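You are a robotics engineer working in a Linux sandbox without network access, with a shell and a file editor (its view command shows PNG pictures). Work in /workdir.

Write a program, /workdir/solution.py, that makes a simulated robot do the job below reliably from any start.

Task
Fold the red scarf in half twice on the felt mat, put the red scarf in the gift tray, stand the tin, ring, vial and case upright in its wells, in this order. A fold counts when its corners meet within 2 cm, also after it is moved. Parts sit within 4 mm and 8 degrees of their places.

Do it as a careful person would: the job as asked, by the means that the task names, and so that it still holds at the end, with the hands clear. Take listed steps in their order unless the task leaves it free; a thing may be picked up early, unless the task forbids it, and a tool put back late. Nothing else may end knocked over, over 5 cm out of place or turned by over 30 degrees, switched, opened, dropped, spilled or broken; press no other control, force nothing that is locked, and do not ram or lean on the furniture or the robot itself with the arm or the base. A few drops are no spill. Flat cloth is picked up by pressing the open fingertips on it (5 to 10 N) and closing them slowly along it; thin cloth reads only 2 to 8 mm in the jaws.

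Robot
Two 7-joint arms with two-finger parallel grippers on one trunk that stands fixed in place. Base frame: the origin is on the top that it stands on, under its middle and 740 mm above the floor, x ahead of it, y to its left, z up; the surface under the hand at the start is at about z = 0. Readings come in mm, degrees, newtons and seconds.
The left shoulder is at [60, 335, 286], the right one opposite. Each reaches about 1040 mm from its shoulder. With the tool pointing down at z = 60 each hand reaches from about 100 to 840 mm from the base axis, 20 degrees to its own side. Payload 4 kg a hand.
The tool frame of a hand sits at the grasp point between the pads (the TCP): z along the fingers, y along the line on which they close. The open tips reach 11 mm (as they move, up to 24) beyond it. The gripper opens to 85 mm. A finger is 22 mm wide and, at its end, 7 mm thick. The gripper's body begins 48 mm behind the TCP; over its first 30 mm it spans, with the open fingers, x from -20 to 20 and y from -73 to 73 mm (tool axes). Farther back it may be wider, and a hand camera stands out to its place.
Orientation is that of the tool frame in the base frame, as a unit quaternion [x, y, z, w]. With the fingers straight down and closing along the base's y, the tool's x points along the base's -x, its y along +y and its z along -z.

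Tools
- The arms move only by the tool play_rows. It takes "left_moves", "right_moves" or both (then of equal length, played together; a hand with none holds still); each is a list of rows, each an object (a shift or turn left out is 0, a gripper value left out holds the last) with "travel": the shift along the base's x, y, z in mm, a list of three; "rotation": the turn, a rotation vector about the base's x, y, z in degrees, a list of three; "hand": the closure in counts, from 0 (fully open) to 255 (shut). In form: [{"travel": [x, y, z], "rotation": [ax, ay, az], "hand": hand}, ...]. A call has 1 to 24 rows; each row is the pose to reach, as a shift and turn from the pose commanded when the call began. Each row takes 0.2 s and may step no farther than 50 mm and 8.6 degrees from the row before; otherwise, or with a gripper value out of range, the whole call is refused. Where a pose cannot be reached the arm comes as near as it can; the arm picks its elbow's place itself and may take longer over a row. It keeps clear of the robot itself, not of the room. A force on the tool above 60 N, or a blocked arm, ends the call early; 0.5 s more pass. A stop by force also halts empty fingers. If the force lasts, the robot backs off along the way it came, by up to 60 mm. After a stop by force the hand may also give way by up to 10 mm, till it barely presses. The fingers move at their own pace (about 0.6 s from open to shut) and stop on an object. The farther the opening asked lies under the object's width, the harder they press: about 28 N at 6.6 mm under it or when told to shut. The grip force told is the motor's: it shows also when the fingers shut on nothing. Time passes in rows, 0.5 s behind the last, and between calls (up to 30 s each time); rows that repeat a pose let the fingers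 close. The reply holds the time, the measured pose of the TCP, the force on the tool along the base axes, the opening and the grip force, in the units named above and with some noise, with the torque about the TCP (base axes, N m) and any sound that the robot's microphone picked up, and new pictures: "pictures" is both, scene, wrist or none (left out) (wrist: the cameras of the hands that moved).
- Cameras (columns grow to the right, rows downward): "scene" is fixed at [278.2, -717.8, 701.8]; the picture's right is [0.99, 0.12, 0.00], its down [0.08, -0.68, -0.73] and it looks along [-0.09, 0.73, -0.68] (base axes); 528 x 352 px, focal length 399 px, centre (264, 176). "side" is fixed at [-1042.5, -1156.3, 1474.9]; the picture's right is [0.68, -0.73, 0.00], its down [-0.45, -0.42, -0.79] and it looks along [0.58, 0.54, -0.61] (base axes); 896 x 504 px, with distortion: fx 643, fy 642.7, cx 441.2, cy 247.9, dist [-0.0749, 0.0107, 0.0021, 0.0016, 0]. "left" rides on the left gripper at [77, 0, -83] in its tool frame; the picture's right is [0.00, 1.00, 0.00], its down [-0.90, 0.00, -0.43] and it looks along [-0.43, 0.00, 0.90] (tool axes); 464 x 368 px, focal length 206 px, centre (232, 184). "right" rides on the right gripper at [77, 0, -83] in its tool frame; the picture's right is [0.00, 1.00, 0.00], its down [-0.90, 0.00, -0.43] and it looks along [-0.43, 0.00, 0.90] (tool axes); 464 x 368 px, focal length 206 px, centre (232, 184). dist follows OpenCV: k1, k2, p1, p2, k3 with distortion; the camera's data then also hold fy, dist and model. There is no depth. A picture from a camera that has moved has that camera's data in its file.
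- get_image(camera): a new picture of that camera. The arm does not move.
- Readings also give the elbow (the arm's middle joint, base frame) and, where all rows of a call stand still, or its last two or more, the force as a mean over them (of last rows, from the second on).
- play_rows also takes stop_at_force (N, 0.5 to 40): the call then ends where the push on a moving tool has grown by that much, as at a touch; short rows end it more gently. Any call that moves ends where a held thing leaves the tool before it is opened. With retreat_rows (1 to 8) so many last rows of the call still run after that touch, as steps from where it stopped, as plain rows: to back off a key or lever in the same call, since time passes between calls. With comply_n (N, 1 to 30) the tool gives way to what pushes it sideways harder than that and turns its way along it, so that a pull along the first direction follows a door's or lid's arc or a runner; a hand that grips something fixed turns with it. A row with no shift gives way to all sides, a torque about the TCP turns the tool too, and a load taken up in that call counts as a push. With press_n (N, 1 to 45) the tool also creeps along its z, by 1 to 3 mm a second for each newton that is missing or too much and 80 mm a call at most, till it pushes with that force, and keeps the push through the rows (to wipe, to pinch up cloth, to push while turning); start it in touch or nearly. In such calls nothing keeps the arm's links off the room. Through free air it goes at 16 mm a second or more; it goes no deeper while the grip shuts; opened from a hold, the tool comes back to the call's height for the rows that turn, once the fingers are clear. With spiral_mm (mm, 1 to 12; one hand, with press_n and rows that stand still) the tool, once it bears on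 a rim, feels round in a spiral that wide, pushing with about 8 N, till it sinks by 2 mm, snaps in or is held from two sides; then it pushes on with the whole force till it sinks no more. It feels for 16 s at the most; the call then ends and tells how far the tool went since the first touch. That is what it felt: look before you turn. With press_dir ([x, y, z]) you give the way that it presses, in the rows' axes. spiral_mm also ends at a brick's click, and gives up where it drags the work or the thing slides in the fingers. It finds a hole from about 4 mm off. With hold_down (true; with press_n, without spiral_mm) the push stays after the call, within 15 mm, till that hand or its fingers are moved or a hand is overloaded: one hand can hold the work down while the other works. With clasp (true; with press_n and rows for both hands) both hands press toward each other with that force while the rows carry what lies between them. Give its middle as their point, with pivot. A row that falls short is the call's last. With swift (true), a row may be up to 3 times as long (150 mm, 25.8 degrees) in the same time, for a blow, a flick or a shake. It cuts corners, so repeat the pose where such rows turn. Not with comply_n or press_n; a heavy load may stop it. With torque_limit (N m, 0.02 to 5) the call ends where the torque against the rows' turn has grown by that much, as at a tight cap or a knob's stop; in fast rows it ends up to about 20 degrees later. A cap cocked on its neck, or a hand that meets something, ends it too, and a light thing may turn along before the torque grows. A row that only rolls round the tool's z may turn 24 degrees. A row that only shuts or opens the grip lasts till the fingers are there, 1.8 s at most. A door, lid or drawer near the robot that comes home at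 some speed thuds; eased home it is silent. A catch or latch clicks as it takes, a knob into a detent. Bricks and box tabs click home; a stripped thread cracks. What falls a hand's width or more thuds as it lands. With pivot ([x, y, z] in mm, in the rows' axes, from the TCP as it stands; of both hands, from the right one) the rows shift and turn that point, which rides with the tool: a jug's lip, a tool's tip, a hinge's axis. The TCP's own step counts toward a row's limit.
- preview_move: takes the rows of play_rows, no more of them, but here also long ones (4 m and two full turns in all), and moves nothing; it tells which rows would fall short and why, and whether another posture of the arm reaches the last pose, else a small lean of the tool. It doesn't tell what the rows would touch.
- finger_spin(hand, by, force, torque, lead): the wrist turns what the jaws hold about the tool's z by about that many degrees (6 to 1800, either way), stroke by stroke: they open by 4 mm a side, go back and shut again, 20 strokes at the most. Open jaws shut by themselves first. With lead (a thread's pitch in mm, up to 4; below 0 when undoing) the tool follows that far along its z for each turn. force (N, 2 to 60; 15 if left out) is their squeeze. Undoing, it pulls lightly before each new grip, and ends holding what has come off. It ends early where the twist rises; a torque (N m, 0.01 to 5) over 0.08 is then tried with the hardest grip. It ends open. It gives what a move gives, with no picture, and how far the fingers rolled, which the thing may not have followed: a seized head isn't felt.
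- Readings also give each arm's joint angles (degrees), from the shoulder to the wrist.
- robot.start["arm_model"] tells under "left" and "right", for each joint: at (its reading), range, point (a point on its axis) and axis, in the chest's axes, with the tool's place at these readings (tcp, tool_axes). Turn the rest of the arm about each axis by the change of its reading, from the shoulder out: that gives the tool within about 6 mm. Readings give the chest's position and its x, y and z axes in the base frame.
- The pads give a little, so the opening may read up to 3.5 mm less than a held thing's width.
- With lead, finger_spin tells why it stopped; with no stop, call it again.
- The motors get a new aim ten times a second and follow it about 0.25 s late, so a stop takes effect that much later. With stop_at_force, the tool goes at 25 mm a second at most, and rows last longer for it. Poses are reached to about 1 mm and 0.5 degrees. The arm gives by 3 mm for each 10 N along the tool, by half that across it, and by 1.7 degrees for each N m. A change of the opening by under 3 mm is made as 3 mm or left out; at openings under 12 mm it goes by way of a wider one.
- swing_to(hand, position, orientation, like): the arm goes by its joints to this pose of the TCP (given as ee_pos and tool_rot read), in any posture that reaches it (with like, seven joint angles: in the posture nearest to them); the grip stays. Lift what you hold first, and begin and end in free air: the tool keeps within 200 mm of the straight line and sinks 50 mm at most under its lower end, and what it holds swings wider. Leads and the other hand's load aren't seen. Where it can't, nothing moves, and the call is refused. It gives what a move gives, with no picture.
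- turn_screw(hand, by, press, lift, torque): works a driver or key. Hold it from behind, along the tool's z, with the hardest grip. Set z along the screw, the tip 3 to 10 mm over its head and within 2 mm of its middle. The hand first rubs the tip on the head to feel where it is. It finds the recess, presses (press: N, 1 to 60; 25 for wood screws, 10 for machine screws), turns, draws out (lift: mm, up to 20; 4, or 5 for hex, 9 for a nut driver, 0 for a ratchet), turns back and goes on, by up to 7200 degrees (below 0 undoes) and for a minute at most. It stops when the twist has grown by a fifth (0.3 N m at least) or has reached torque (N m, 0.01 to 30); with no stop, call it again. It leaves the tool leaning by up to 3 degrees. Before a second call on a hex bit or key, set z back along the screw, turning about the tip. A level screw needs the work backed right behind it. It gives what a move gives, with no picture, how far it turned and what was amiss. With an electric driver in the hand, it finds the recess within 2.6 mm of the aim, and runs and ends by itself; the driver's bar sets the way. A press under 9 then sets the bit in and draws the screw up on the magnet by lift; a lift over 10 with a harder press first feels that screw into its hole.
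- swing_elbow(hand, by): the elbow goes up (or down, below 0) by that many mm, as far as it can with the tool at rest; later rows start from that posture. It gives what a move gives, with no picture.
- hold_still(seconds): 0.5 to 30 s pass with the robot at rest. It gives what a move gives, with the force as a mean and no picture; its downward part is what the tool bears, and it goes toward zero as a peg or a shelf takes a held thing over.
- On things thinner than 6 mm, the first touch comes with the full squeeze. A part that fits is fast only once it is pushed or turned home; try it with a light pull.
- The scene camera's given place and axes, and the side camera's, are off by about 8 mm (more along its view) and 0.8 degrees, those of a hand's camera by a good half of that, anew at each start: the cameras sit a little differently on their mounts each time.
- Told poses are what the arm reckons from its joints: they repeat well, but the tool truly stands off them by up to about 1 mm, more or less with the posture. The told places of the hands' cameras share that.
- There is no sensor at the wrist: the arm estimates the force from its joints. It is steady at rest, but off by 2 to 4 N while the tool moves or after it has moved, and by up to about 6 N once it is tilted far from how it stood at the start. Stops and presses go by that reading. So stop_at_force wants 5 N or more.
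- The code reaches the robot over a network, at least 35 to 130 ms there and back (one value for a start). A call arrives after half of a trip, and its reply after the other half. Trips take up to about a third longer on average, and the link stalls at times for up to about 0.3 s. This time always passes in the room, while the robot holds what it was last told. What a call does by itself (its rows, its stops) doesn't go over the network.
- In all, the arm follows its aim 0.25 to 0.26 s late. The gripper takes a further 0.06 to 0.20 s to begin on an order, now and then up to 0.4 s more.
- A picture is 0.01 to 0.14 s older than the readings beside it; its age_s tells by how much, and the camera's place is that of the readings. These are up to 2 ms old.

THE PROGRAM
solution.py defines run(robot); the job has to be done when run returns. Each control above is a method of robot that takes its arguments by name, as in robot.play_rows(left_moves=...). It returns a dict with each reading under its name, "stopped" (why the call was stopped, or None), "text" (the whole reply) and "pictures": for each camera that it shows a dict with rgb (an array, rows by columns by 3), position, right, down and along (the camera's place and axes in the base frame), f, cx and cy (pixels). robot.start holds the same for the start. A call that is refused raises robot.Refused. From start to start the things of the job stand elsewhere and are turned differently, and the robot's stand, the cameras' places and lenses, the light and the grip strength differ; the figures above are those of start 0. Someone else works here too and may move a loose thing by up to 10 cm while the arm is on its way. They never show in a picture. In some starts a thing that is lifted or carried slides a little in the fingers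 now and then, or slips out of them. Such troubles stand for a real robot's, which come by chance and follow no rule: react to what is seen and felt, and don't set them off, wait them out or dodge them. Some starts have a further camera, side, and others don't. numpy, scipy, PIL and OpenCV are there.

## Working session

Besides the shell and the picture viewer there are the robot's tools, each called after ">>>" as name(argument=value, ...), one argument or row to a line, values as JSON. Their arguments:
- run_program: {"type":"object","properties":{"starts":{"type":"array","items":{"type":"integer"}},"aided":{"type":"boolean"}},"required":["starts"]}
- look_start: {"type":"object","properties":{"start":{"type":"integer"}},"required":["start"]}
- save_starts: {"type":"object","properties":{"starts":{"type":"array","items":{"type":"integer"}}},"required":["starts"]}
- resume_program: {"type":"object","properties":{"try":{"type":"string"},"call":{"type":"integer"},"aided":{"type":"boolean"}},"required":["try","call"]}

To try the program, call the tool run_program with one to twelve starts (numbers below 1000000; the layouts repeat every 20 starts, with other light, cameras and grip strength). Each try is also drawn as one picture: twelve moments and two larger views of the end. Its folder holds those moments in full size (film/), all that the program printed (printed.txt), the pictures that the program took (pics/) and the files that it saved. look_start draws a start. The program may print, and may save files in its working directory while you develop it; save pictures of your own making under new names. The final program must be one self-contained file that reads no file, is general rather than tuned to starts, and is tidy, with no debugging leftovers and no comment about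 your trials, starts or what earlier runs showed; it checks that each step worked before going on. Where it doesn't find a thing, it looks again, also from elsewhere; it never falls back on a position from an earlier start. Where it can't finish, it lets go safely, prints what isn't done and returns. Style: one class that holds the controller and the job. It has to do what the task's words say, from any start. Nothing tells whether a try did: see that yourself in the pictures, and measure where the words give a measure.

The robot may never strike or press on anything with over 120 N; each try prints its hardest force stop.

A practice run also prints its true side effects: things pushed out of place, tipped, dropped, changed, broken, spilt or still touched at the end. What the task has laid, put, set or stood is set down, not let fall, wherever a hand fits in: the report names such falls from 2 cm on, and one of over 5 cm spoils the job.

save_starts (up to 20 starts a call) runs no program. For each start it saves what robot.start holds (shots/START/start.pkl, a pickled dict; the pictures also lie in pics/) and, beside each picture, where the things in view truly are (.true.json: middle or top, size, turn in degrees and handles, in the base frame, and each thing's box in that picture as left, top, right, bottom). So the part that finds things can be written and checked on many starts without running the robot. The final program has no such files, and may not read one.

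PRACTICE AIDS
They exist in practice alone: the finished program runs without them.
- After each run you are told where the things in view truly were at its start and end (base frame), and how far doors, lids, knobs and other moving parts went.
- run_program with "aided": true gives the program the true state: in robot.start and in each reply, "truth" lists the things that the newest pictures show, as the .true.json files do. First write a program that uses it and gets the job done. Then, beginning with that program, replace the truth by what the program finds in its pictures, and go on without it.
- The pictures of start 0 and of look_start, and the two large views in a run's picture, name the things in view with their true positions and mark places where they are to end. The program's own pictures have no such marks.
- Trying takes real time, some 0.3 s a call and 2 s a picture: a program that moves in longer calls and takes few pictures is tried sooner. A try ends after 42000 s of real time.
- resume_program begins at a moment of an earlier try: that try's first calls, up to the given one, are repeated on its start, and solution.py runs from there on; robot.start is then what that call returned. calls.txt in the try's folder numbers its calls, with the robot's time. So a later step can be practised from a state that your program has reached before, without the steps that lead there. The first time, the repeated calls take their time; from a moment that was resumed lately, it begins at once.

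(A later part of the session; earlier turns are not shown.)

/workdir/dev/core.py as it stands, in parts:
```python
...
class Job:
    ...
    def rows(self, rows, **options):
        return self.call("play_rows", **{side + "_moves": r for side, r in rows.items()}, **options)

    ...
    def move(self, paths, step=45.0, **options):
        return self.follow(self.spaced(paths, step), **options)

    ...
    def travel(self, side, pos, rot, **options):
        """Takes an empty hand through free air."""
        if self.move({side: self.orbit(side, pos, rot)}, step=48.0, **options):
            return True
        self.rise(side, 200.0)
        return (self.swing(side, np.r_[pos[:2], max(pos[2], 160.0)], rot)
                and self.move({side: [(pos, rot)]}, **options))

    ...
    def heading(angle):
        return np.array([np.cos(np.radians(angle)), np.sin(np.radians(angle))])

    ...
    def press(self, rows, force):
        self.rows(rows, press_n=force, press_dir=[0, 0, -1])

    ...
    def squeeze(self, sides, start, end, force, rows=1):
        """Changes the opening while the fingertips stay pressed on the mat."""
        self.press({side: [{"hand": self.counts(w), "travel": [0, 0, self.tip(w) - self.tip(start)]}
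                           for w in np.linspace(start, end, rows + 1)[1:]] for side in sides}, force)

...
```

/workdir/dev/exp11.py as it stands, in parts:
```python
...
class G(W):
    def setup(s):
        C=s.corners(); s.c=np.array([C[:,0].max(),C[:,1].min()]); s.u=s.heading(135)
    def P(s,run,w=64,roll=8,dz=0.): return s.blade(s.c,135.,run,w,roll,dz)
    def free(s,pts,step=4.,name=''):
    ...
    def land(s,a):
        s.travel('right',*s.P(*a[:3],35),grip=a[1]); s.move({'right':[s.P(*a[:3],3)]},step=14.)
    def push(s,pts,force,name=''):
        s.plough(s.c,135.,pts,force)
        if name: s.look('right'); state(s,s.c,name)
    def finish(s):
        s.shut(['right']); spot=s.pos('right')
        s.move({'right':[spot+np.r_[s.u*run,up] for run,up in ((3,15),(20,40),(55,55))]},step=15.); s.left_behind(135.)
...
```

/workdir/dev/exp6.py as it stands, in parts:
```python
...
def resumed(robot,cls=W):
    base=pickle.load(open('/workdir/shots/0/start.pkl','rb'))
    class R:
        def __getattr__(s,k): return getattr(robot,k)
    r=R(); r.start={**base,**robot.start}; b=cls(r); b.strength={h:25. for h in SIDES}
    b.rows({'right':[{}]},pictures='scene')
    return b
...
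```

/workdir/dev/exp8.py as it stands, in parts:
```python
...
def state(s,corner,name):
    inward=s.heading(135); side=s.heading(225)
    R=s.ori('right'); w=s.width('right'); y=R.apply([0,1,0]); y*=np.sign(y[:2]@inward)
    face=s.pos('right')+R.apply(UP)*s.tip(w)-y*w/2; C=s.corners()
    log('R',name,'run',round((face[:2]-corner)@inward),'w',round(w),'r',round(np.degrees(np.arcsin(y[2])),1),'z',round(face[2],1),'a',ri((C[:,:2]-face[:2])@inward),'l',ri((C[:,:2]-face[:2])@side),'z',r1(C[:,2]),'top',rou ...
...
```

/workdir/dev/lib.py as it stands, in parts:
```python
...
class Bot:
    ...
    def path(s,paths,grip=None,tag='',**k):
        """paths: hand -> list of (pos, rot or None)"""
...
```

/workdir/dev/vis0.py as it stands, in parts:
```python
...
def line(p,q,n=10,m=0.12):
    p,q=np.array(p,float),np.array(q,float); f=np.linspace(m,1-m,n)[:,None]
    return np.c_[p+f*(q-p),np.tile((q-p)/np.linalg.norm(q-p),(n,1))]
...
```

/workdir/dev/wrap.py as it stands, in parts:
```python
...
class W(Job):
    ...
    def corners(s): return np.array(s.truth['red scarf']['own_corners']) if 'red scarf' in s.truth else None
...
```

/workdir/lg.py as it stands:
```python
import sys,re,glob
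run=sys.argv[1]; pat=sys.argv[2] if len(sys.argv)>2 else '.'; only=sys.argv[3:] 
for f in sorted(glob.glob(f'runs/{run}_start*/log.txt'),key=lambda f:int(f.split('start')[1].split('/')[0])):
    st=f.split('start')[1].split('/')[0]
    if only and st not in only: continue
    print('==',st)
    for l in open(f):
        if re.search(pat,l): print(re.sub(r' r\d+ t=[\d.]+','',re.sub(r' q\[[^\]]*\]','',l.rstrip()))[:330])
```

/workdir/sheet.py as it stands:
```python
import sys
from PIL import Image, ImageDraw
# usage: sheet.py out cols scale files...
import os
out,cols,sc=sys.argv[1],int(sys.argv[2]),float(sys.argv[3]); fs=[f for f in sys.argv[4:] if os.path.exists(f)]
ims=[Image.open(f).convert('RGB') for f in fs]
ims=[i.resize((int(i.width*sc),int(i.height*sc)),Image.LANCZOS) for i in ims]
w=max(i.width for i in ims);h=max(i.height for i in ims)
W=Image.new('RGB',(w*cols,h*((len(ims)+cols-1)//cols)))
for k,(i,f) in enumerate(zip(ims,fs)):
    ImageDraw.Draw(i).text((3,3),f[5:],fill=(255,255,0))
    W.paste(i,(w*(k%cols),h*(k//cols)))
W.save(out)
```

```bash
cd /workdir && python3 sheet.py /tmp/a.png 3 1.1 runs/148_start65/v063_left_behind_right.png runs/148_start65/v071_stow_scarf_right.png runs/148_start65/v075_study_wells_right.png runs/148_start60/v065_left_behind_right.png runs/148_start60/v073_stow_scarf_right.png runs/148_start68/v0*_stow_scarf_right.png; python3 lg.py 148 '^\[[0-9]+ (buckle|plough|shut)' 60 64 66 68 69 63| grep -E "S\[|==" | grep -v " l\[" | sed 's/stopped in.*//;s/F\[.*S\[/S[/' | cut -c1-150
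```

```text
== 60
[56 buckle ] r[433.1,185.8,26.6] S[[457,169,5],[449,158,3],[450,160,3],[456,166,4]] top37 op0.24
[57 plough ] r[425.6,195.3,26.0] S[[451,178,5],[442,167,3],[442,169,3],[449,176,4]] top37 op0.23
[58 buckle ] r[441.2,176.7,45.2] S[[467,164,13],[448,162,3],[451,161,3],[462,164,6]] top35 op0.24 
[59 buckle ] r[457.9,161.2,27.3] S[[468,164,16],[448,162,3],[451,161,3],[462,163,6]] top35 op0.24
[61 plough ] r[403.0,220.2,29.4] S[[415,229,22],[398,213,5],[399,213,6],[407,221,4]] top43 op0.18
[63 shut ] r[403.4,219.9,29.7] S[[415,229,23],[397,213,5],[398,214,7],[406,221,5]] top43 op0.18
== 63
[55 buckle ] r[429.9,188.4,26.8] S[[452,170,5],[453,164,3],[449,162,3],[451,168,4]] top32 op0.24
[56 plough ] r[420.2,199.4,26.1] S[[443,181,4],[444,174,3],[439,173,3],[442,179,4]] top31 op0.23
[57 buckle ] r[438.7,178.6,44.2] S[[462,165,5],[449,167,4],[449,161,7],[453,164,5]] top32 op0.24
[58 buckle ] r[454.6,162.8,26.8] S[[463,165,8],[449,166,4],[449,161,8],[454,164,6]] top32 op0.24
[60 plough ] r[400.5,220.8,28.8] S[[406,224,4],[398,216,4],[396,214,4],[402,220,4]] top44 op0.18
[61 shut ] r[400.5,220.8,28.8] S[[406,224,4],[399,216,4],[396,214,4],[402,220,4]] top44 op0.18
[62 shut ] r[400.0,221.2,28.9] S[[406,224,4],[398,217,4],[396,214,4],[402,220,4]] top44 op0.18
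[63 shut ] r[398.7,221.5,29.2] S[[403,226,5],[396,218,4],[394,216,5],[399,222,5]] top43 op0.18
== 64
[55 buckle ] r[434.7,-36.6,26.2] S[[456,-57,6],[473,-69,4],[458,-57,3],[455,-60,4]] top33 op0.25
[56 plough ] r[426.0,-26.2,25.6] S[[447,-48,4],[465,-59,4],[450,-47,3],[446,-50,4]] top35 op0.25
[57 buckle ] r[440.9,-44.0,45.3] S[[455,-60,5],[465,-60,4],[452,-49,4],[447,-56,4]] top27 op0.25 
[60 plough ] r[403.4,-3.1,28.3] S[[403,-6,6],[410,-7,3],[407,-4,4],[401,-8,5]] top40 op0.21
[62 shut ] r[403.1,-3.1,28.3] S[[403,-6,6],[410,-7,3],[406,-4,4],[401,-8,5]] top40 op0.21
[63 shut ] r[402.8,-3.1,28.8] S[[401,-5,6],[410,-7,4],[405,-3,4],[399,-7,6]] top39 op0.21
[72 buckle ] r[425.2,-94.3,28.0] S[[451,-57,4],[462,-57,3],[455,-54,5],[450,-59,5]] top33 op0.21
[73 buckle ] r[401.7,-68.3,25.3] S[[446,-63,6],[463,-60,3],[452,-54,5],[446,-62,7]] top51 op0.21
[74 plough ] r[394.0,-59.3,24.4] S[[440,-62,9],[458,-57,5],[447,-51,6],[438,-59,9]] top51 op0.21
[75 buckle ] r[411.1,-78.6,45.2] S[[438,-60,6],[456,-57,3],[445,-51,5],[437,-58,7]] top48 op0.21 
[76 buckle ] r[426.2,-93.8,27.1] S[[438,-60,6],[456,-56,3],[445,-51,5],[437,-58,8]] top45 op0.21
[78 plough ] r[370.3,-35.0,28.8] S[[384,-18,43],[409,-23,3],[398,-36,16],[398,-25,26]] top43 op0.17
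[79 shut ] r[370.2,-34.9,28.8] S[[386,-19,43],[409,-24,5],[398,-35,19],[399,-24,25]] top43 op0.16
[88 buckle ] r[510.4,-56.6,27.5] S[[445,-85,37],[460,-74,3],[450,-89,9],[452,-83,18]] top38 op0.17
[89 buckle ] r[486.1,-31.7,25.3] S[[441,-68,43],[459,-71,4],[450,-86,8],[450,-76,20]] top51 op0.16
[90 plough ] r[478.2,-22.6,24.8] S[[441,-58,43],[456,-65,4],[447,-81,9],[447,-70,23]] top52 op0.16
[91 buckle ] r[495.3,-40.9,45.1] S[[446,-67,38],[456,-64,3],[448,-81,9],[447,-73,18]] top45 op0.16 
[92 buckle ] r[510.9,-56.9,27.2] S[[447,-68,37],[456,-64,3],[448,-81,9],[448,-73,18]] top45 op0.16
[94 plough ] r[457.0,-0.2,27.9] S[[435,-44,44],[436,-29,3],[455,-46,5],[446,-44,15]] top44 op0.14
[95 shut ] r[456.9,-0.2,27.9] S[[435,-44,44],[436,-29,3],[455,-46,5],[446,-44,14]] top44 op0.14
[96 shut ] r[456.4,-0.3,27.9] S[[434,-43,44],[436,-29,3],[455,-46,5],[445,-44,15]] top44 op0.14
[97 shut ] r[455.1,0.9,28.5] S[[431,-44,46],[433,-27,6],[451,-42,4],[443,-41,14]] top46 op0.14
== 66
[54 buckle ] r[433.1,-76.0,27.3] S[[453,-96,7],[463,-108,3],[458,-96,3],[451,-101,4]] top28 op0.24
[55 plough ] r[424.6,-65.3,26.6] S[[443,-84,8],[455,-97,3],[450,-87,3],[443,-91,4]] top32 op0.24
[56 buckle ] r[441.5,-85.1,46.1] S[[463,-101,3],[455,-98,4],[452,-90,4],[449,-98,8]] top26 op0.25 
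[59 plough ] r[404.2,-44.5,29.1] S[[408,-43,4],[404,-48,4],[407,-43,4],[402,-49,10]] top31 op0.22
[60 shut ] r[404.2,-44.5,29.1] S[[408,-43,4],[404,-48,4],[407,-44,4],[402,-49,10]] top31 op0.22
[61 shut ] r[403.8,-44.1,29.1] S[[407,-43,4],[403,-47,4],[406,-43,4],[401,-48,11]] top31 op0.22
[62 shut ] r[402.3,-43.9,29.4] S[[405,-42,5],[402,-46,5],[405,-43,4],[399,-47,11]] top31 op0.22
[72 buckle ] r[405.1,-109.9,25.7] S[[458,-98,3],[404,-51,5],[411,-54,7],[452,-99,14]] top34 op0.25
[73 plough ] r[396.1,-98.8,25.2] S[[457,-98,3],[404,-51,5],[411,-53,7],[450,-98,15]] top35 op0.25
[74 buckle ] r[413.9,-119.0,45.9] S[[452,-94,3],[404,-51,5],[411,-54,7],[452,-99,13]] top36 op0.26
[75 buckle ] r[429.4,-133.3,26.6] S[[452,-94,3],[404,-51,5],[411,-54,7],[452,-99,13]] top35 op0.26
[77 plough ] r[373.6,-74.6,29.3] S[[409,-66,14],[402,-47,4],[407,-51,7],[407,-62,18]] top45 op0.19
[78 shut ] r[373.3,-74.3,29.3] S[[409,-60,18],[402,-48,4],[405,-48,6],[405,-60,18]] top44 op0.19
[88 buckle ] r[393.4,-131.4,25.9] S[[457,-107,15],[403,-49,4],[408,-52,5],[454,-107,16]] top44 op0.23
[89 plough ] r[385.5,-122.4,25.1] S[[457,-107,15],[403,-49,4],[408,-52,5],[454,-107,16]] top45 op0.23
[90 buckle ] r[402.2,-141.5,45.5] S[[457,-107,15],[403,-49,4],[408,-52,5],[454,-107,16]] top42 op0.23
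[93 plough ] r[364.1,-98.9,28.7] S[[421,-92,16],[403,-49,4],[407,-51,7],[419,-89,15]] top43 op0.18
[94 shut ] r[364.1,-98.9,28.7] S[[421,-92,16],[403,-49,4],[407,-51,7],[419,-90,15]] top43 op0.18
[96 shut ] r[362.3,-98.9,29.0] S[[417,-91,15],[401,-49,4],[406,-51,7],[416,-89,15]] top43 op0.18
== 68
[54 buckle ] r[431.6,189.4,26.3] S[[454,172,6],[462,166,3],[452,169,4],[457,174,4]] top31 op0.25
[55 plough ] r[422.7,201.0,25.6] S[[446,183,7],[453,178,3],[444,180,4],[449,186,5]] top37 op0.24
[56 buckle ] r[434.9,185.9,43.2] S[[458,169,24],[459,168,3],[456,164,3],[463,166,3]] top36 op0.25 
[57 buckle ] r[456.8,163.8,27.8] S[[465,161,12],[459,168,3],[456,164,3],[464,164,3]] top31 op0.25
[59 plough ] r[401.2,224.2,28.8] S[[403,225,15],[404,224,4],[400,222,6],[404,226,8]] top50 op0.19
[61 shut ] r[401.0,224.0,28.9] S[[403,225,15],[404,224,4],[399,222,6],[404,226,8]] top50 op0.19
[62 shut ] r[401.1,224.1,28.9] S[[403,225,15],[404,224,4],[400,222,6],[404,226,8]] top50 op0.19
[63 shut ] r[400.8,223.8,29.0] S[[403,225,15],[403,224,4],[399,221,7],[403,225,8]] top50 op0.19
[64 shut ] r[400.3,223.2,29.0] S[[402,224,16],[403,223,4],[399,220,7],[403,225,8]] top51 op0.19
== 69
[54 buckle ] r[437.9,-122.0,26.3] S[[461,-140,5],[462,-142,3],[458,-147,3],[462,-141,4]] top27 op0.26
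[55 plough ] r[429.0,-111.4,25.7] S[[453,-130,5],[453,-132,3],[449,-136,3],[453,-131,4]] top31 op0.25
[56 buckle ] r[446.6,-130.9,46.4] S[[470,-147,6],[461,-146,3],[462,-147,4],[468,-146,3]] top27 op0.26 
[57 buckle ] r[462.5,-146.8,27.6] S[[470,-147,7],[461,-146,3],[462,-147,4],[468,-146,3]] top27 op0.26
[59 plough ] r[407.3,-89.3,29.0] S[[412,-87,5],[407,-92,5],[407,-92,5],[411,-88,5]] top42 op0.2
[60 shut ] r[406.6,-88.1,28.9] S[[411,-85,5],[405,-90,5],[406,-90,5],[410,-86,6]] top42 op0.2
```

View /tmp/a.png

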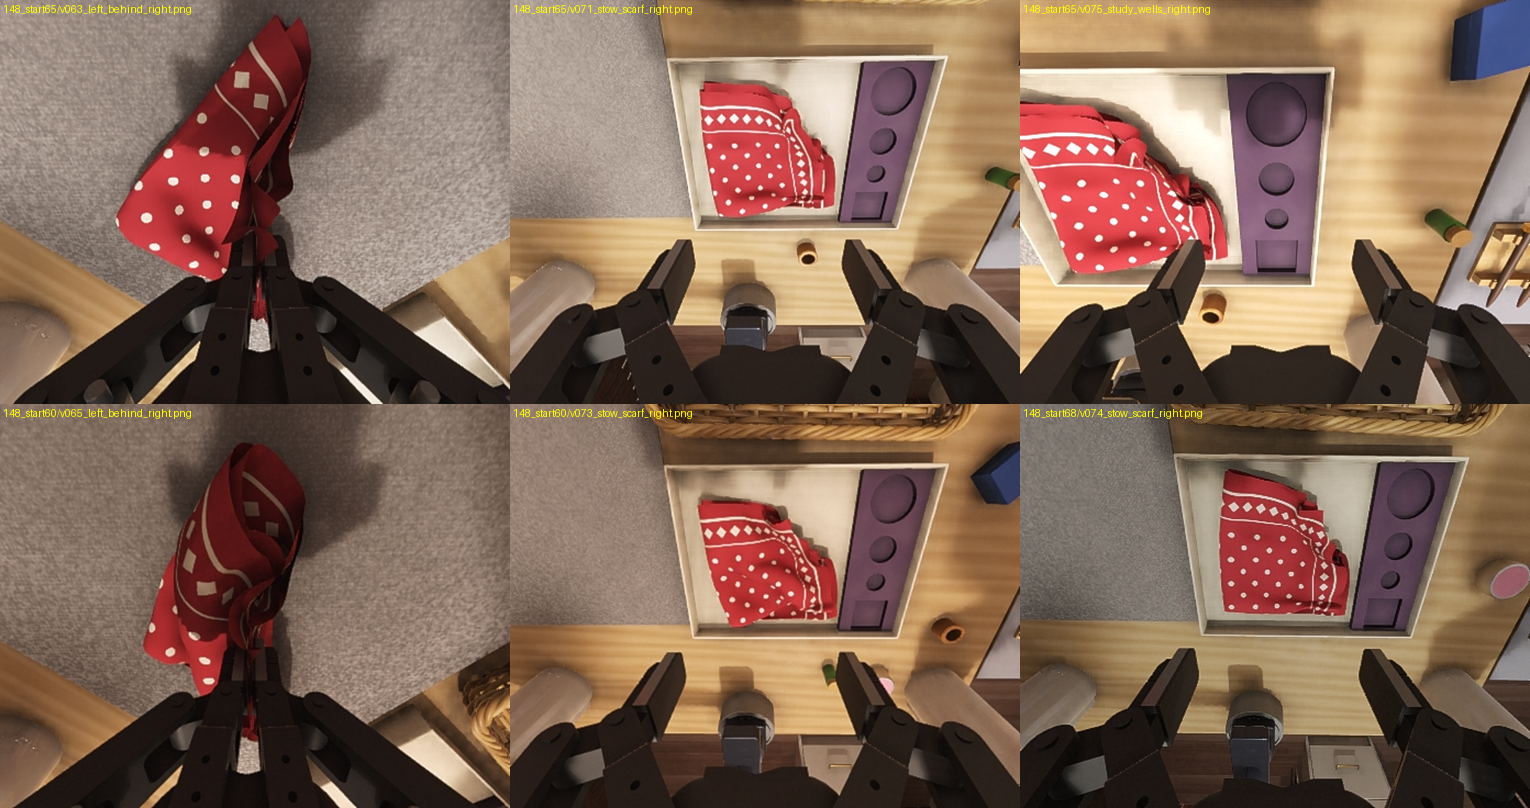

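```bash
cd /workdir
cat >> dev/exp11.py <<'E'
def clamp(s,roll=5.,w=84,dive=15,h=2.0,F=26.,fast=True):
    s.setup(); state(s,s.c,'start'); log('R runs',ri((s.corners()[:,:2]-s.c)@s.u),'lat',ri((s.corners()[:,:2]-s.c)@s.heading(225))); s.land((-8,w,roll))
    s.free([(-8,w,roll,3),(-8,w,roll,-.5),(2,w,roll,-.3),(dive-2,w,roll,h),(dive,w,roll,-1.5)],step=4.)
    s.rows({'right':[{}]*4},press_n=F,press_dir=[0,0,-1],pictures='wrist'); state(s,s.c,'clamped')
    s.rows({'right':[{'travel':np.r_[s.u*d,0].tolist()} for d in ((15,30,30) if fast else (5,10,15,20,25,30))]},press_n=F,press_dir=[0,0,-1],pictures='wrist'); state(s,s.c,'dragged')
    s.push([(dive+30,w,roll),(74,32,7.8),(94,12,0),(100,6,0)],12.,'close'); s.finish()
E
cat > solution.py <<'E'
import sys; sys.path.insert(0,'/workdir/dev')
from exp11 import *
def run(robot): clamp(resumed(robot,G))
E
```

```text
(no output)
```

>>> resume_program(
  try="148_start66",
  call=51,
  aided=true,
)

```text
start 66: the program ran to its end; ended at 134 s after 11 calls; force stops 0; side effects: neckerchief is still touched; picture: runs/158_start66/film.png
truly, at the start (base frame, mm): red scarf middle [400.0, -47.0, 3.0], its own corners [[220.0, 133.0, 3.0], [220.0, -227.0, 3.0], [580.0, -227.0, 3.0], [580.0, 133.0, 3.0]], 100% lying open; felt mat top [460.0, -27.0, 3.0], turned 90.0 degrees; gift tray top [292.0, -438.0, 4.0], turned 90.0 degrees; hair pin tin middle [269.0, -767.0, 13.0], turned 86.0 degrees; wooden scarf ring middle [412.0, -722.0, 13.0], turned 141.0 degrees; glitter vial middle [91.0, -730.0, 21.0], turned -140.0 degrees; brooch case middle [123.0, -661.0, 15.0], turned 90.0 degrees; bare hair stick middle [232.0, -847.0, 22.0], turned -90.0 degrees; bare hair stick middle [232.0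, -885.0, 22.0], turned -90.0 degrees; stick rest middle [210.0, -885.0, 11.0], turned -90.0 degrees; bare hair stick middle [232.0, -923.0, 22.0], turned -90.0 degrees; gift tray middle [292.0, -478.0, 15.0], turned -90.0 degrees
truly, at the end (base frame, mm): red scarf middle [350.0, -2.0, 30.0], its own corners [[360.0, -7.0, 60.0], [366.0, -7.0, 44.0], [367.0, -6.0, 45.0], [363.0, -15.0, 45.0]], 14% lying open; felt mat top [460.0, -27.0, 3.0], turned 90.0 degrees; gift tray top [292.0, -438.0, 4.0], turned 90.0 degrees; hair pin tin middle [269.0, -767.0, 13.0], turned 86.0 degrees; wooden scarf ring middle [412.0, -722.0, 13.0], turned 141.0 degrees; glitter vial middle [91.0, -730.0, 21.0], turned -140.0 degrees; brooch case middle [123.0, -661.0, 15.0], turned 90.0 degrees; folded teal t-shirt middle [345.0, 368.0, 31.0], turned -89.0 degrees; folded teal t-shirt middle [355.0, 372.0, 10.0], turned -91.0 degrees
```

>>> resume_program(
  try="148_start64",
  call=52,
  aided=true,
)

```text
start 64: the program ran to its end; ended at 140 s after 13 calls; force stops 0; side effects: neckerchief is still touched; picture: runs/159_start64/film.png
truly, at the start (base frame, mm): red scarf middle [400.0, 53.0, 3.0], its own corners [[220.0, 233.0, 3.0], [220.0, -127.0, 3.0], [580.0, -127.0, 3.0], [580.0, 233.0, 3.0]], 100% lying open; felt mat top [460.0, 73.0, 3.0], turned 90.0 degrees; gift tray top [292.0, -338.0, 4.0], turned 90.0 degrees; hair pin tin middle [565.0, -610.0, 13.0], turned 148.0 degrees; wooden scarf ring middle [143.0, -638.0, 13.0], turned 179.0 degrees; glitter vial middle [202.0, -559.0, 21.0], turned -104.0 degrees; brooch case middle [487.0, -625.0, 15.0], turned 161.0 degrees; bare hair stick middle [232.0, -747.0, 22.0],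 turned -90.0 degrees; bare hair stick middle [232.0, -785.0, 22.0], turned -90.0 degrees; small wicker basket middle [498.0, -391.0, 20.0], turned -91.0 degrees; gift tray middle [292.0, -378.0, 15.0], turned -90.0 degrees; stick rest middle [210.0, -785.0, 11.0], turned -90.0 degrees; bare hair stick middle [232.0, -823.0, 22.0], turned -90.0 degrees; hair stick pattern card middle [619.0, -945.0, 133.0], turned -90.0 degrees; pearl bead middle [260.0, -930.0, 11.0], turned -90.0 degrees
truly, at the end (base frame, mm): red scarf middle [352.0, 39.0, 35.0], its own corners [[378.0, 46.0, 103.0], [370.0, 36.0, 51.0], [368.0, 35.0, 53.0], [357.0, 30.0, 70.0]], 13% lying open; felt mat top [460.0, 73.0, 3.0], turned 90.0 degrees; gift tray top [292.0, -338.0, 4.0], turned 90.0 degrees; hair pin tin middle [565.0, -610.0, 13.0], turned 148.0 degrees; wooden scarf ring middle [143.0, -638.0, 13.0], turned 179.0 degrees; glitter vial middle [202.0, -559.0, 21.0], turned -104.0 degrees; brooch case middle [487.0, -625.0, 15.0], turned 161.0 degrees; folded teal t-shirt middle [345.0, 468.0, 31.0], turned -89.0 degrees; folded teal t-shirt middle [355.0, 472.0, 10.0], turned -91.0 degrees
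```

>>> resume_program(
  try="148_start65",
  call=52,
  aided=true,
)

```text
start 65: the program ran to its end; ended at 141 s after 11 calls; force stops 0; side effects: neckerchief is still touched; picture: runs/160_start65/film.png
truly, at the start (base frame, mm): red scarf middle [400.0, 353.0, 3.0], its own corners [[220.0, 533.0, 3.0], [220.0, 173.0, 3.0], [580.0, 173.0, 3.0], [580.0, 533.0, 3.0]], 100% lying open; felt mat top [460.0, 373.0, 3.0], turned 90.0 degrees; gift tray top [292.0, -37.0, 4.0], turned 90.0 degrees; hair pin tin middle [571.0, -369.0, 13.0], turned -5.0 degrees; wooden scarf ring middle [125.0, -100.0, 13.0], turned -146.0 degrees; glitter vial middle [258.0, -361.0, 21.0], turned -35.0 degrees; brooch case middle [419.0, -350.0, 15.0], turned 14.0 degrees; small wicker basket middle [527.0, -110.0, 20.0], turned -92.0 degrees; gift tray middle [292.0, -77.0, 15.0], turned -90.0 degrees; bare hair stick middle [232.0, -446.0, 22.0], turned -90.0 degrees
truly, at the end (base frame, mm): red scarf middle [352.0, 260.0, 25.0], its own corners [[358.0, 249.0, 110.0], [409.0, 206.0, 3.0], [356.0, 256.0, 45.0], [359.0, 261.0, 47.0]], 20% lying open; felt mat top [460.0, 373.0, 3.0], turned 90.0 degrees; gift tray top [292.0, -37.0, 4.0], turned 90.0 degrees; hair pin tin middle [571.0, -369.0, 13.0], turned -5.0 degrees; wooden scarf ring middle [125.0, -100.0, 13.0], turned -146.0 degrees; glitter vial middle [258.0, -361.0, 21.0], turned -35.0 degrees; brooch case middle [419.0, -350.0, 15.0], turned 14.0 degrees; gift tray middle [292.0, -77.0, 15.0], turned -90.0 degrees; folded teal t-shirt middle [345.0, 768.0, 31.0], turned -89.0 degrees; small wicker basket middle [527.0, -110.0, 20.0], turned -92.0 degrees; folded teal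 t-shirt middle [355.0, 772.0, 10.0], turned -91.0 degrees
```

```bash
cd /workdir && for r in 158 159 160; do python3 lg.py $r '^R|stop|short' | cut -c1-170; done
```

```text
== 66
R start run 20 w 85 r -0.1 z 119.0 a [-18,-13,-17,-13] l [-54,-56,-57,-48] z [4.0,3.0,4.0,4.0] top 26
R runs [1,7,3,6] lat [0,-1,-3,6]
R clamped run 7 w 86 r 2.8 z 2.0 a [8,1,1,1] l [0,-2,-3,7] z [5.0,3.0,3.0,3.0] top 27
R dragged run 34 w 87 r 2.3 z 2.9 a [5,-1,-1,-2] l [-2,-2,-3,6] z [8.0,3.0,3.0,3.0] top 27
R close run 103 w 6 r 0.5 z 5.5 a [2,-6,-6,-6] l [3,-2,-3,6] z [15.0,3.0,3.0,3.0] top 45
R lifted 0 w2.4 [[-4,2],[2,2],[3,3],[-1,-6]] z [60,44,45,45] max 17 top 88 op 0.14
== 64
R start run 18 w 85 r -0.1 z 119.6 a [-18,-13,-17,-13] l [-56,-61,-58,-52] z [5.0,3.0,4.0,4.0] top 24
R runs [1,5,1,5] lat [1,-5,-1,5]
R clamped run 9 w 86 r 3.9 z -0.2 a [11,3,1,9] l [-5,-5,-3,4] z [8.0,3.0,3.0,10.0] top 29
R dragged run 34 w 87 r 2.7 z 2.1 a [5,-1,-4,5] l [-5,-4,-2,5] z [8.0,3.0,3.0,9.0] top 29
R close run 102 w 6 r 0.3 z 4.6 a [-2,-6,-6,1] l [-18,-5,-4,8] z [50.0,3.0,4.0,18.0] top 63
R lifted 0 w2.5 [[10,9],[2,-1],[0,-2],[-11,-7]] z [103,51,53,70] max 54 top 116 op 0.13
== 65
R start run 20 w 85 r -0.2 z 119.2 a [-13,-11,-20,-12] l [-57,-52,-52,-57] z [5.0,3.0,4.0,4.0] top 39
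R runs [8,10,0,8] lat [-5,0,0,-6]
R clamped run 10 w 86 r 4.2 z -0.6 a [10,9,6,8] l [-4,0,1,-5] z [6.0,3.0,3.0,3.0] top 39
R dragged run 34 w 86 r 2.9 z 1.5 a [6,5,3,4] l [-8,0,0,-5] z [31.0,3.0,3.0,3.0] top 38
R close run 99 w 6 r -0.1 z 4.9 a [-8,-3,-2,0] l [4,-1,0,-5] z [66.0,3.0,3.0,4.0] top 66
R lifted 1 w2.4 [[-12,6],[38,-37],[-14,13],[-12,18]] z [110,3,45,47] max 126 top 110 op 0.2
```

```bash
cd /workdir; cat >> dev/exp11.py <<'E'
def stepon(s,roll=2.,w=84,at=14,F=24.,F2=12.,align=None):
    s.setup(); log('R runs',ri((s.corners()[:,:2]-s.c)@s.u),'lat',ri((s.corners()[:,:2]-s.c)@s.heading(225)))
    s.travel('right',*s.P(at,w,roll,35),grip=w); s.move({'right':[s.P(at,w,roll,5),s.P(at,w,roll,1)]},step=10.)
    s.rows({'right':[{}]*5},press_n=F,press_dir=[0,0,-1],pictures='wrist'); state(s,s.c,'clamped')
    s.rows({'right':[{'travel':np.r_[s.u*d,0].tolist()} for d in (15,30,30)]},press_n=F,press_dir=[0,0,-1],pictures='wrist'); state(s,s.c,'dragged')
    s.push([(at+30,w,roll),(74,32,4)],F2,'half'); s.push([(74,32,4),(94,12,0),(100,6,0)],F2,'close'); s.finish()
E
sed -i 's/clamp(res/stepon(res/' solution.py
```

```text
(no output)
```

>>> resume_program(
  try="148_start65",
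  call=52,
  aided=true,
)

```text
start 65: the program ran to its end; ended at 151 s after 16 calls; force stops 0; side effects: neckerchief is still touched; picture: runs/161_start65/film.png
truly, at the start (base frame, mm): red scarf middle [400.0, 353.0, 3.0], its own corners [[220.0, 533.0, 3.0], [220.0, 173.0, 3.0], [580.0, 173.0, 3.0], [580.0, 533.0, 3.0]], 100% lying open; felt mat top [460.0, 373.0, 3.0], turned 90.0 degrees; gift tray top [292.0, -37.0, 4.0], turned 90.0 degrees; hair pin tin middle [571.0, -369.0, 13.0], turned -5.0 degrees; wooden scarf ring middle [125.0, -100.0, 13.0], turned -146.0 degrees; glitter vial middle [258.0, -361.0, 21.0], turned -35.0 degrees; brooch case middle [419.0, -350.0, 15.0], turned 14.0 degrees; small wicker basket middle [527.0, -110.0, 20.0], turned -92.0 degrees; gift tray middle [292.0, -77.0, 15.0], turned -90.0 degrees; bare hair stick middle [232.0, -446.0, 22.0], turned -90.0 degrees
truly, at the end (base frame, mm): red scarf middle [366.0, 249.0, 13.0], its own corners [[387.0, 232.0, 12.0], [409.0, 208.0, 3.0], [391.0, 219.0, 10.0], [389.0, 234.0, 12.0]], 19% lying open; felt mat top [460.0, 373.0, 3.0], turned 90.0 degrees; gift tray top [292.0, -37.0, 4.0], turned 90.0 degrees; hair pin tin middle [571.0, -369.0, 13.0], turned -5.0 degrees; wooden scarf ring middle [125.0, -100.0, 13.0], turned -146.0 degrees; glitter vial middle [258.0, -361.0, 21.0], turned -35.0 degrees; brooch case middle [419.0, -350.0, 15.0], turned 14.0 degrees; gift tray middle [292.0, -77.0, 15.0], turned -90.0 degrees; small wicker basket middle [527.0, -110.0, 20.0], turned -92.0 degrees; folded teal t-shirt middle [345.0, 768.0, 31.0], turned -89.0 degrees; folded teal t-shirt middle [355.0, 772.0, 10.0], turned -91.0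 degrees
```

>>> resume_program(
  try="148_start64",
  call=52,
  aided=true,
)

```text
start 64: the program ran to its end; ended at 133 s after 12 calls; force stops 0; side effects: neckerchief is still touched; picture: runs/162_start64/film.png
truly, at the start (base frame, mm): red scarf middle [400.0, 53.0, 3.0], its own corners [[220.0, 233.0, 3.0], [220.0, -127.0, 3.0], [580.0, -127.0, 3.0], [580.0, 233.0, 3.0]], 100% lying open; felt mat top [460.0, 73.0, 3.0], turned 90.0 degrees; gift tray top [292.0, -338.0, 4.0], turned 90.0 degrees; hair pin tin middle [565.0, -610.0, 13.0], turned 148.0 degrees; wooden scarf ring middle [143.0, -638.0, 13.0], turned 179.0 degrees; glitter vial middle [202.0, -559.0, 21.0], turned -104.0 degrees; brooch case middle [487.0, -625.0, 15.0], turned 161.0 degrees; bare hair stick middle [232.0, -747.0, 22.0], turned -90.0 degrees; bare hair stick middle [232.0, -785.0, 22.0], turned -90.0 degrees; small wicker basket middle [498.0, -391.0, 20.0], turned -91.0 degrees; gift tray middle [292.0, -378.0, 15.0], turned -90.0 degrees; stick rest middle [210.0, -785.0, 11.0], turned -90.0 degrees; bare hair stick middle [232.0, -823.0, 22.0], turned -90.0 degrees; hair stick pattern card middle [619.0, -945.0, 133.0], turned -90.0 degrees; pearl bead middle [260.0, -930.0, 11.0], turned -90.0 degrees
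truly, at the end (base frame, mm): red scarf middle [357.0, 33.0, 21.0], its own corners [[368.0, 30.0, 50.0], [424.0, -17.0, 4.0], [419.0, -14.0, 4.0], [365.0, 27.0, 47.0]], 22% lying open; felt mat top [460.0, 73.0, 3.0], turned 90.0 degrees; gift tray top [292.0, -338.0, 4.0], turned 90.0 degrees; hair pin tin middle [565.0, -610.0, 13.0], turned 148.0 degrees; wooden scarf ring middle [143.0, -638.0, 13.0], turned 179.0 degrees; glitter vial middle [202.0, -559.0, 21.0], turned -104.0 degrees; brooch case middle [487.0, -625.0, 15.0], turned 161.0 degrees; folded teal t-shirt middle [345.0, 468.0, 31.0], turned -89.0 degrees; folded teal t-shirt middle [355.0, 472.0, 10.0], turned -91.0 degrees
```

```bash
cd /workdir && for r in 161 162; do python3 lg.py $r '^R|stop|short' | cut -c1-170; done
```

```text
== 65
R runs [8,10,0,8] lat [-5,0,0,-6]
R clamped run 12 w 86 r 2.3 z 1.7 a [3,4,-3,3] l [-5,0,-1,-6] z [3.0,3.0,3.0,3.0] top 40
R dragged run 42 w 88 r 2.4 z -5.1 a [17,17,15,18] l [-6,0,-1,-6] z [3.0,3.0,3.0,3.0] top 37
R half run 60 w 62 r 4.3 z -10.8 a [27,24,22,27] l [-5,0,-1,-5] z [4.0,3.0,3.0,5.0] top 48
R close run 67 w 64 r 0.1 z -12.1 a [31,27,25,32] l [-5,0,-1,-6] z [5.0,3.0,3.0,6.0] top 45
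[15 finish ] r[382.6,228.5,38.7] F[-1,-1,0] w1.9 g32 S[[387,232,12],[409,208,3],[391,219,11],[388,233,12]] top48 op0.19 stopped in row 5 (right hand): the held thing left
R lifted 0 w1.9 [[-7,9],[15,-15],[-3,-4],[-5,11]] z [12,3,10,12] max 34 top 48 op 0.19
== 64
R runs [1,5,1,5] lat [1,-5,-1,5]
R clamped run 10 w 87 r 1.4 z 2.4 a [-8,-4,-7,-4] l [0,-4,-2,4] z [3.0,3.0,3.0,3.0] top 26
R dragged run 34 w 86 r -0.0 z 4.0 a [-13,-9,-13,-9] l [0,-5,-3,4] z [3.0,3.0,3.0,3.0] top 27
R half run 67 w 34 r 3.0 z 5.6 a [-14,-10,-13,-9] l [0,-5,-2,4] z [3.0,3.0,3.0,3.0] top 28
R close run 101 w 5 r 0.1 z 4.7 a [-8,-21,-7,-7] l [0,-4,-2,4] z [4.0,4.0,3.0,4.0] top 33
R lifted 1 w2.5 [[-26,24],[30,-24],[25,-20],[-29,20]] z [50,4,4,47] max 86 top 86 op 0.22
```

```bash
cd /workdir; cat >> dev/exp11.py <<'E'
def pump(s,strokes,roll=3.5,w=64,at=13,F=11.,close=True):
    s.setup(); log('R runs',ri((s.corners()[:,:2]-s.c)@s.u),'lat',ri((s.corners()[:,:2]-s.c)@s.heading(225)))
    s.travel('right',*s.P(at,w,roll,35),grip=w); s.move({'right':[s.P(at,w,roll,5),s.P(at,w,roll,1)]},step=10.)
    s.rows({'right':[{}]*5},press_n=F,press_dir=[0,0,-1],pictures='wrist'); state(s,s.c,'clamped')
    v=s.heading(225); T=lambda a,l=0.:{'travel':np.r_[s.u*a+v*l,0].tolist()}
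    for i,k in enumerate(strokes):
        if i:
            s.rows({'right':[T(-a) for a in (14,28,40,40)]},press_n=7.,press_dir=[0,0,-1])
            s.rows({'right':[{}]*3},press_n=F,press_dir=[0,0,-1],pictures='wrist'); state(s,s.c,'back')
        if k=='swift': s.rows({'right':[T(40),T(40)]},swift=True,pictures='wrist')
        else: s.rows({'right':{'slow':[T(a) for a in (8,16,24,32,40)],'wig':[T(4,16),T(14,-16),T(24,16),T(34,-16),T(40)],
            'left':[T(10,15),T(20,30),T(30,15),T(40)],'right':[T(10,-15),T(20,-30),T(30,-15),T(40)]}[k]},press_n=F,press_dir=[0,0,-1],pictures='wrist')
        state(s,s.c,k)
    if close: s.push([(at+40,w,roll),(74,32,5)],F,'half'); s.push([(74,32,5),(94,12,0),(100,6,0)],F,'close'); s.finish()
E
cat > solution.py <<'E'
import sys; sys.path.insert(0,'/workdir/dev')
from exp11 import *
def run(robot): pump(resumed(robot,G),['swift','left','right','slow'])
E
```

```text
(no output)
```

>>> resume_program(
  try="148_start64",
  call=52,
  aided=true,
)

```text
start 64: the program ran to its end; ended at 142 s after 21 calls; force stops 0; side effects: neckerchief is still touched; picture: runs/163_start64/film.png
truly, at the start (base frame, mm): red scarf middle [400.0, 53.0, 3.0], its own corners [[220.0, 233.0, 3.0], [220.0, -127.0, 3.0], [580.0, -127.0, 3.0], [580.0, 233.0, 3.0]], 100% lying open; felt mat top [460.0, 73.0, 3.0], turned 90.0 degrees; gift tray top [292.0, -338.0, 4.0], turned 90.0 degrees; hair pin tin middle [565.0, -610.0, 13.0], turned 148.0 degrees; wooden scarf ring middle [143.0, -638.0, 13.0], turned 179.0 degrees; glitter vial middle [202.0, -559.0, 21.0], turned -104.0 degrees; brooch case middle [487.0, -625.0, 15.0], turned 161.0 degrees; bare hair stick middle [232.0, -747.0, 22.0], turned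 -90.0 degrees; bare hair stick middle [232.0, -785.0, 22.0], turned -90.0 degrees; small wicker basket middle [498.0, -391.0, 20.0], turned -91.0 degrees; gift tray middle [292.0, -378.0, 15.0], turned -90.0 degrees; stick rest middle [210.0, -785.0, 11.0], turned -90.0 degrees; bare hair stick middle [232.0, -823.0, 22.0], turned -90.0 degrees; hair stick pattern card middle [619.0, -945.0, 133.0], turned -90.0 degrees; pearl bead middle [260.0, -930.0, 11.0], turned -90.0 degrees
truly, at the end (base frame, mm): red scarf middle [350.0, 27.0, 28.0], its own corners [[366.0, 30.0, 49.0], [400.0, -17.0, 8.0], [359.0, 20.0, 52.0], [356.0, 28.0, 54.0]], 20% lying open; felt mat top [460.0, 73.0, 3.0], turned 90.0 degrees; gift tray top [292.0, -338.0, 4.0], turned 90.0 degrees; hair pin tin middle [565.0, -610.0, 13.0], turned 148.0 degrees; wooden scarf ring middle [143.0, -638.0, 13.0], turned 179.0 degrees; glitter vial middle [202.0, -559.0, 21.0], turned -104.0 degrees; brooch case middle [487.0, -625.0, 15.0], turned 161.0 degrees; folded teal t-shirt middle [345.0, 468.0, 31.0], turned -89.0 degrees; folded teal t-shirt middle [355.0, 472.0, 10.0], turned -91.0 degrees
```

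```bash
cd /workdir && python3 lg.py 163 '^R|stop|short' | cut -c1-170; python3 sheet.py /tmp/a.png 4 0.9 runs/163_start64/v*_right.png
```

```text
== 64
R runs [1,5,1,5] lat [1,-5,-1,5]
R clamped run 9 w 66 r 2.8 z 4.3 a [-9,-4,-7,-5] l [0,-5,-1,5] z [3.0,3.0,3.0,3.0] top 25
R swift run 47 w 66 r 2.5 z 5.5 a [-11,-9,-11,-8] l [0,-4,-2,5] z [3.0,3.0,3.0,3.0] top 25
R back run 13 w 67 r 4.0 z 1.9 a [1,16,2,5] l [0,-6,-1,4] z [3.0,3.0,3.0,3.0] top 25
R left run 49 w 68 r 3.2 z 1.6 a [5,9,5,7] l [-1,-10,-4,4] z [3.0,3.0,3.0,3.0] top 25
R back run 14 w 67 r 4.1 z 1.6 a [4,31,19,21] l [0,-7,-2,7] z [3.0,3.0,3.0,3.0] top 24
R right run 49 w 67 r 3.0 z 2.2 a [4,9,0,10] l [0,14,15,11] z [3.0,3.0,3.0,4.0] top 30
R back run 14 w 67 r 3.9 z 1.8 a [4,33,17,20] l [-1,11,14,9] z [3.0,3.0,3.0,3.0] top 27
R slow run 46 w 66 r 2.0 z 4.8 a [-6,4,-8,1] l [0,12,14,10] z [3.0,3.0,3.0,3.0] top 29
R half run 68 w 33 r 3.8 z 5.2 a [-6,1,-7,1] l [-1,12,12,9] z [3.0,3.0,3.0,3.0] top 36
R close run 97 w 6 r -0.2 z 4.6 a [-7,0,-7,0] l [0,13,12,10] z [3.0,4.0,4.0,4.0] top 37
R lifted 1 w2.5 [[-4,15],[30,-32],[-11,5],[-14,13]] z [49,8,52,54] max 78 top 86 op 0.2
```

View /tmp/a.png

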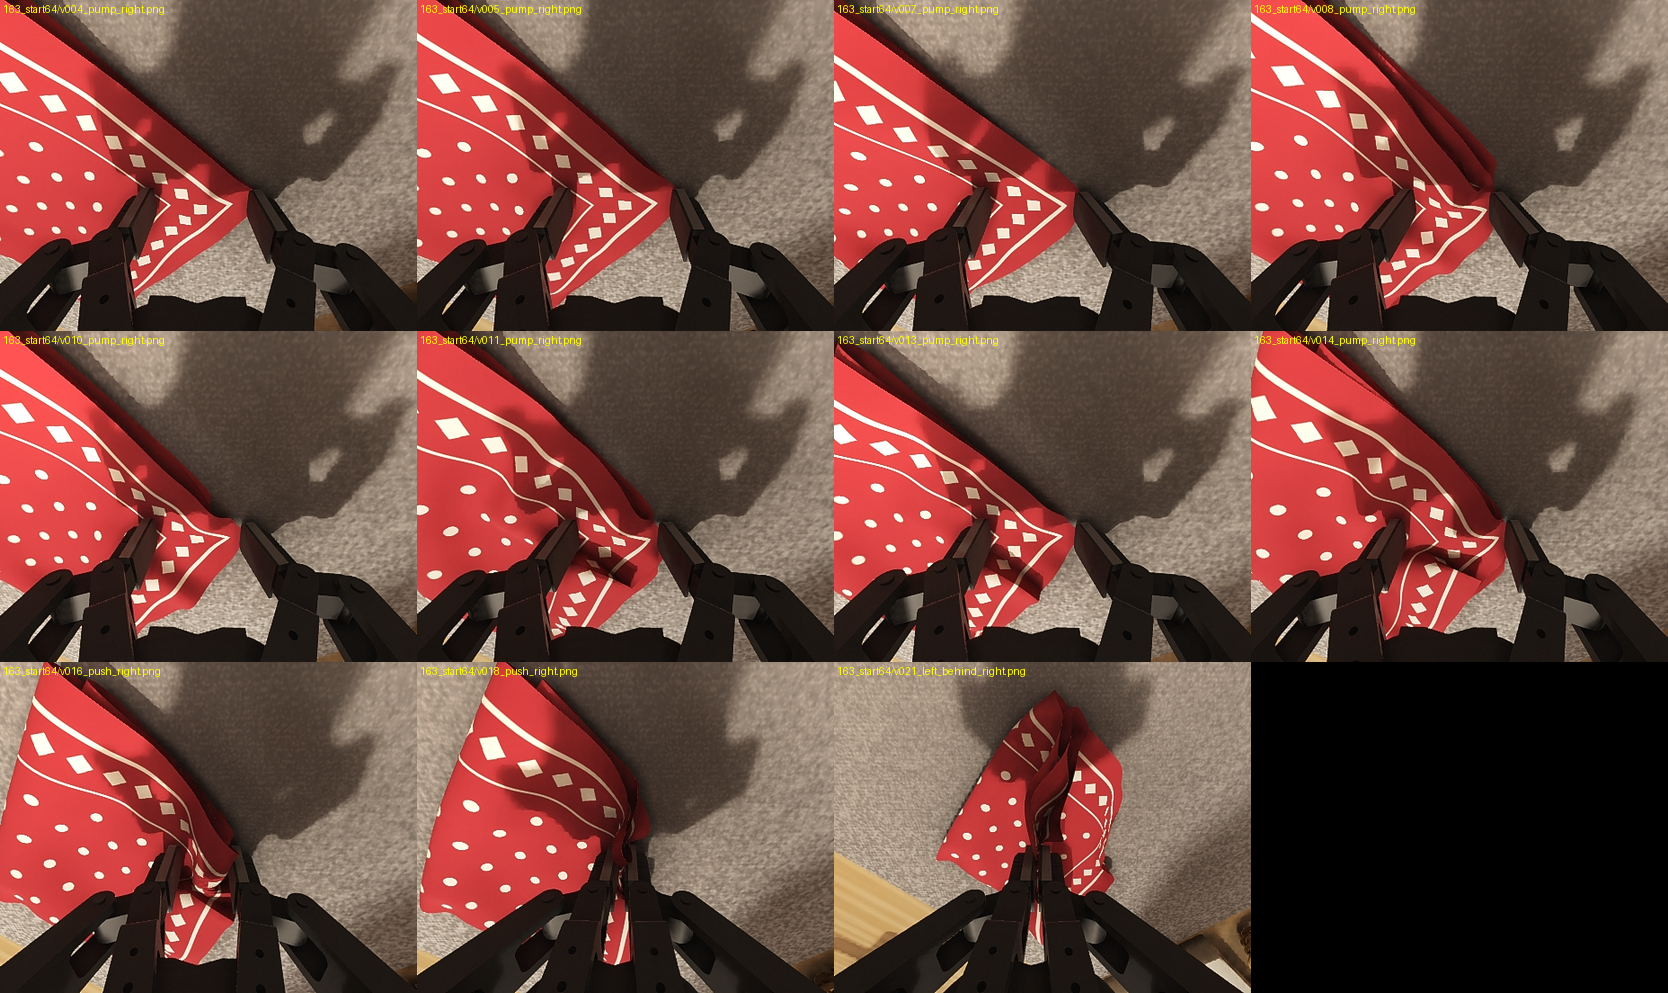

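```bash
cd /workdir; cat >> dev/exp11.py <<'E'
def ending(s,F=36.,r=1.5,w=34):
    s.setup(); s.land((-8,64,7.8)); s.press({'right':[{}]*4},10.)
    s.push([(-8,64,7.8),(42,64,7.8)],10.,'nudge'); s.push([(42,64,7.8),(106-w,w,7.8)],10.,'half')
    s.push([(106-w,w,7.8),(106-w,w,r)],14.)
    s.rows({'right':[{}]*4},press_n=F,press_dir=[0,0,-1],pictures='wrist'); state(s,s.c,'rock')
    s.squeeze(['right'],w,15.,F); s.rows({'right':[{}]*3},press_n=8.,press_dir=[0,0,-1],pictures='wrist'); state(s,s.c,'pinched')
    s.squeeze(['right'],15.,5.,8.); s.finish()
E
cat > solution.py <<'E'
import sys; sys.path.insert(0,'/workdir/dev')
from exp11 import *
def run(robot): ending(resumed(robot,G))
E
```

```text
(no output)
```

>>> resume_program(
  try="148_start64",
  call=52,
  aided=true,
)

```text
start 64: the program ran to its end; ended at 143 s after 18 calls; force stops 0; side effects: neckerchief is still touched; picture: runs/164_start64/film.png
truly, at the start (base frame, mm): red scarf middle [400.0, 53.0, 3.0], its own corners [[220.0, 233.0, 3.0], [220.0, -127.0, 3.0], [580.0, -127.0, 3.0], [580.0, 233.0, 3.0]], 100% lying open; felt mat top [460.0, 73.0, 3.0], turned 90.0 degrees; gift tray top [292.0, -338.0, 4.0], turned 90.0 degrees; hair pin tin middle [565.0, -610.0, 13.0], turned 148.0 degrees; wooden scarf ring middle [143.0, -638.0, 13.0], turned 179.0 degrees; glitter vial middle [202.0, -559.0, 21.0], turned -104.0 degrees; brooch case middle [487.0, -625.0, 15.0], turned 161.0 degrees; bare hair stick middle [232.0, -747.0, 22.0], turned -90.0 degrees; bare hair stick middle [232.0, -785.0, 22.0], turned -90.0 degrees; small wicker basket middle [498.0, -391.0, 20.0], turned -91.0 degrees; gift tray middle [292.0, -378.0, 15.0], turned -90.0 degrees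; stick rest middle [210.0, -785.0, 11.0], turned -90.0 degrees; bare hair stick middle [232.0, -823.0, 22.0], turned -90.0 degrees; hair stick pattern card middle [619.0, -945.0, 133.0], turned -90.0 degrees; pearl bead middle [260.0, -930.0, 11.0], turned -90.0 degrees
truly, at the end (base frame, mm): red scarf middle [359.0, 34.0, 34.0], its own corners [[379.0, 31.0, 104.0], [375.0, 26.0, 57.0], [373.0, 25.0, 61.0], [374.0, 24.0, 102.0]], 14% lying open; felt mat top [460.0, 73.0, 3.0], turned 90.0 degrees; gift tray top [292.0, -338.0, 4.0], turned 90.0 degrees; hair pin tin middle [565.0, -610.0, 13.0], turned 148.0 degrees; wooden scarf ring middle [143.0, -638.0, 13.0], turned 179.0 degrees; glitter vial middle [202.0, -559.0, 21.0], turned -104.0 degrees; brooch case middle [487.0, -625.0, 15.0], turned 161.0 degrees; folded teal t-shirt middle [345.0, 468.0, 31.0], turned -89.0 degrees; folded teal t-shirt middle [355.0, 472.0, 10.0], turned -91.0 degrees; small wicker basket middle [498.0, -391.0, 20.0], turned -91.0 degrees; gift tray middle [292.0, -378.0, 15.0], turned -90.0 degrees
```

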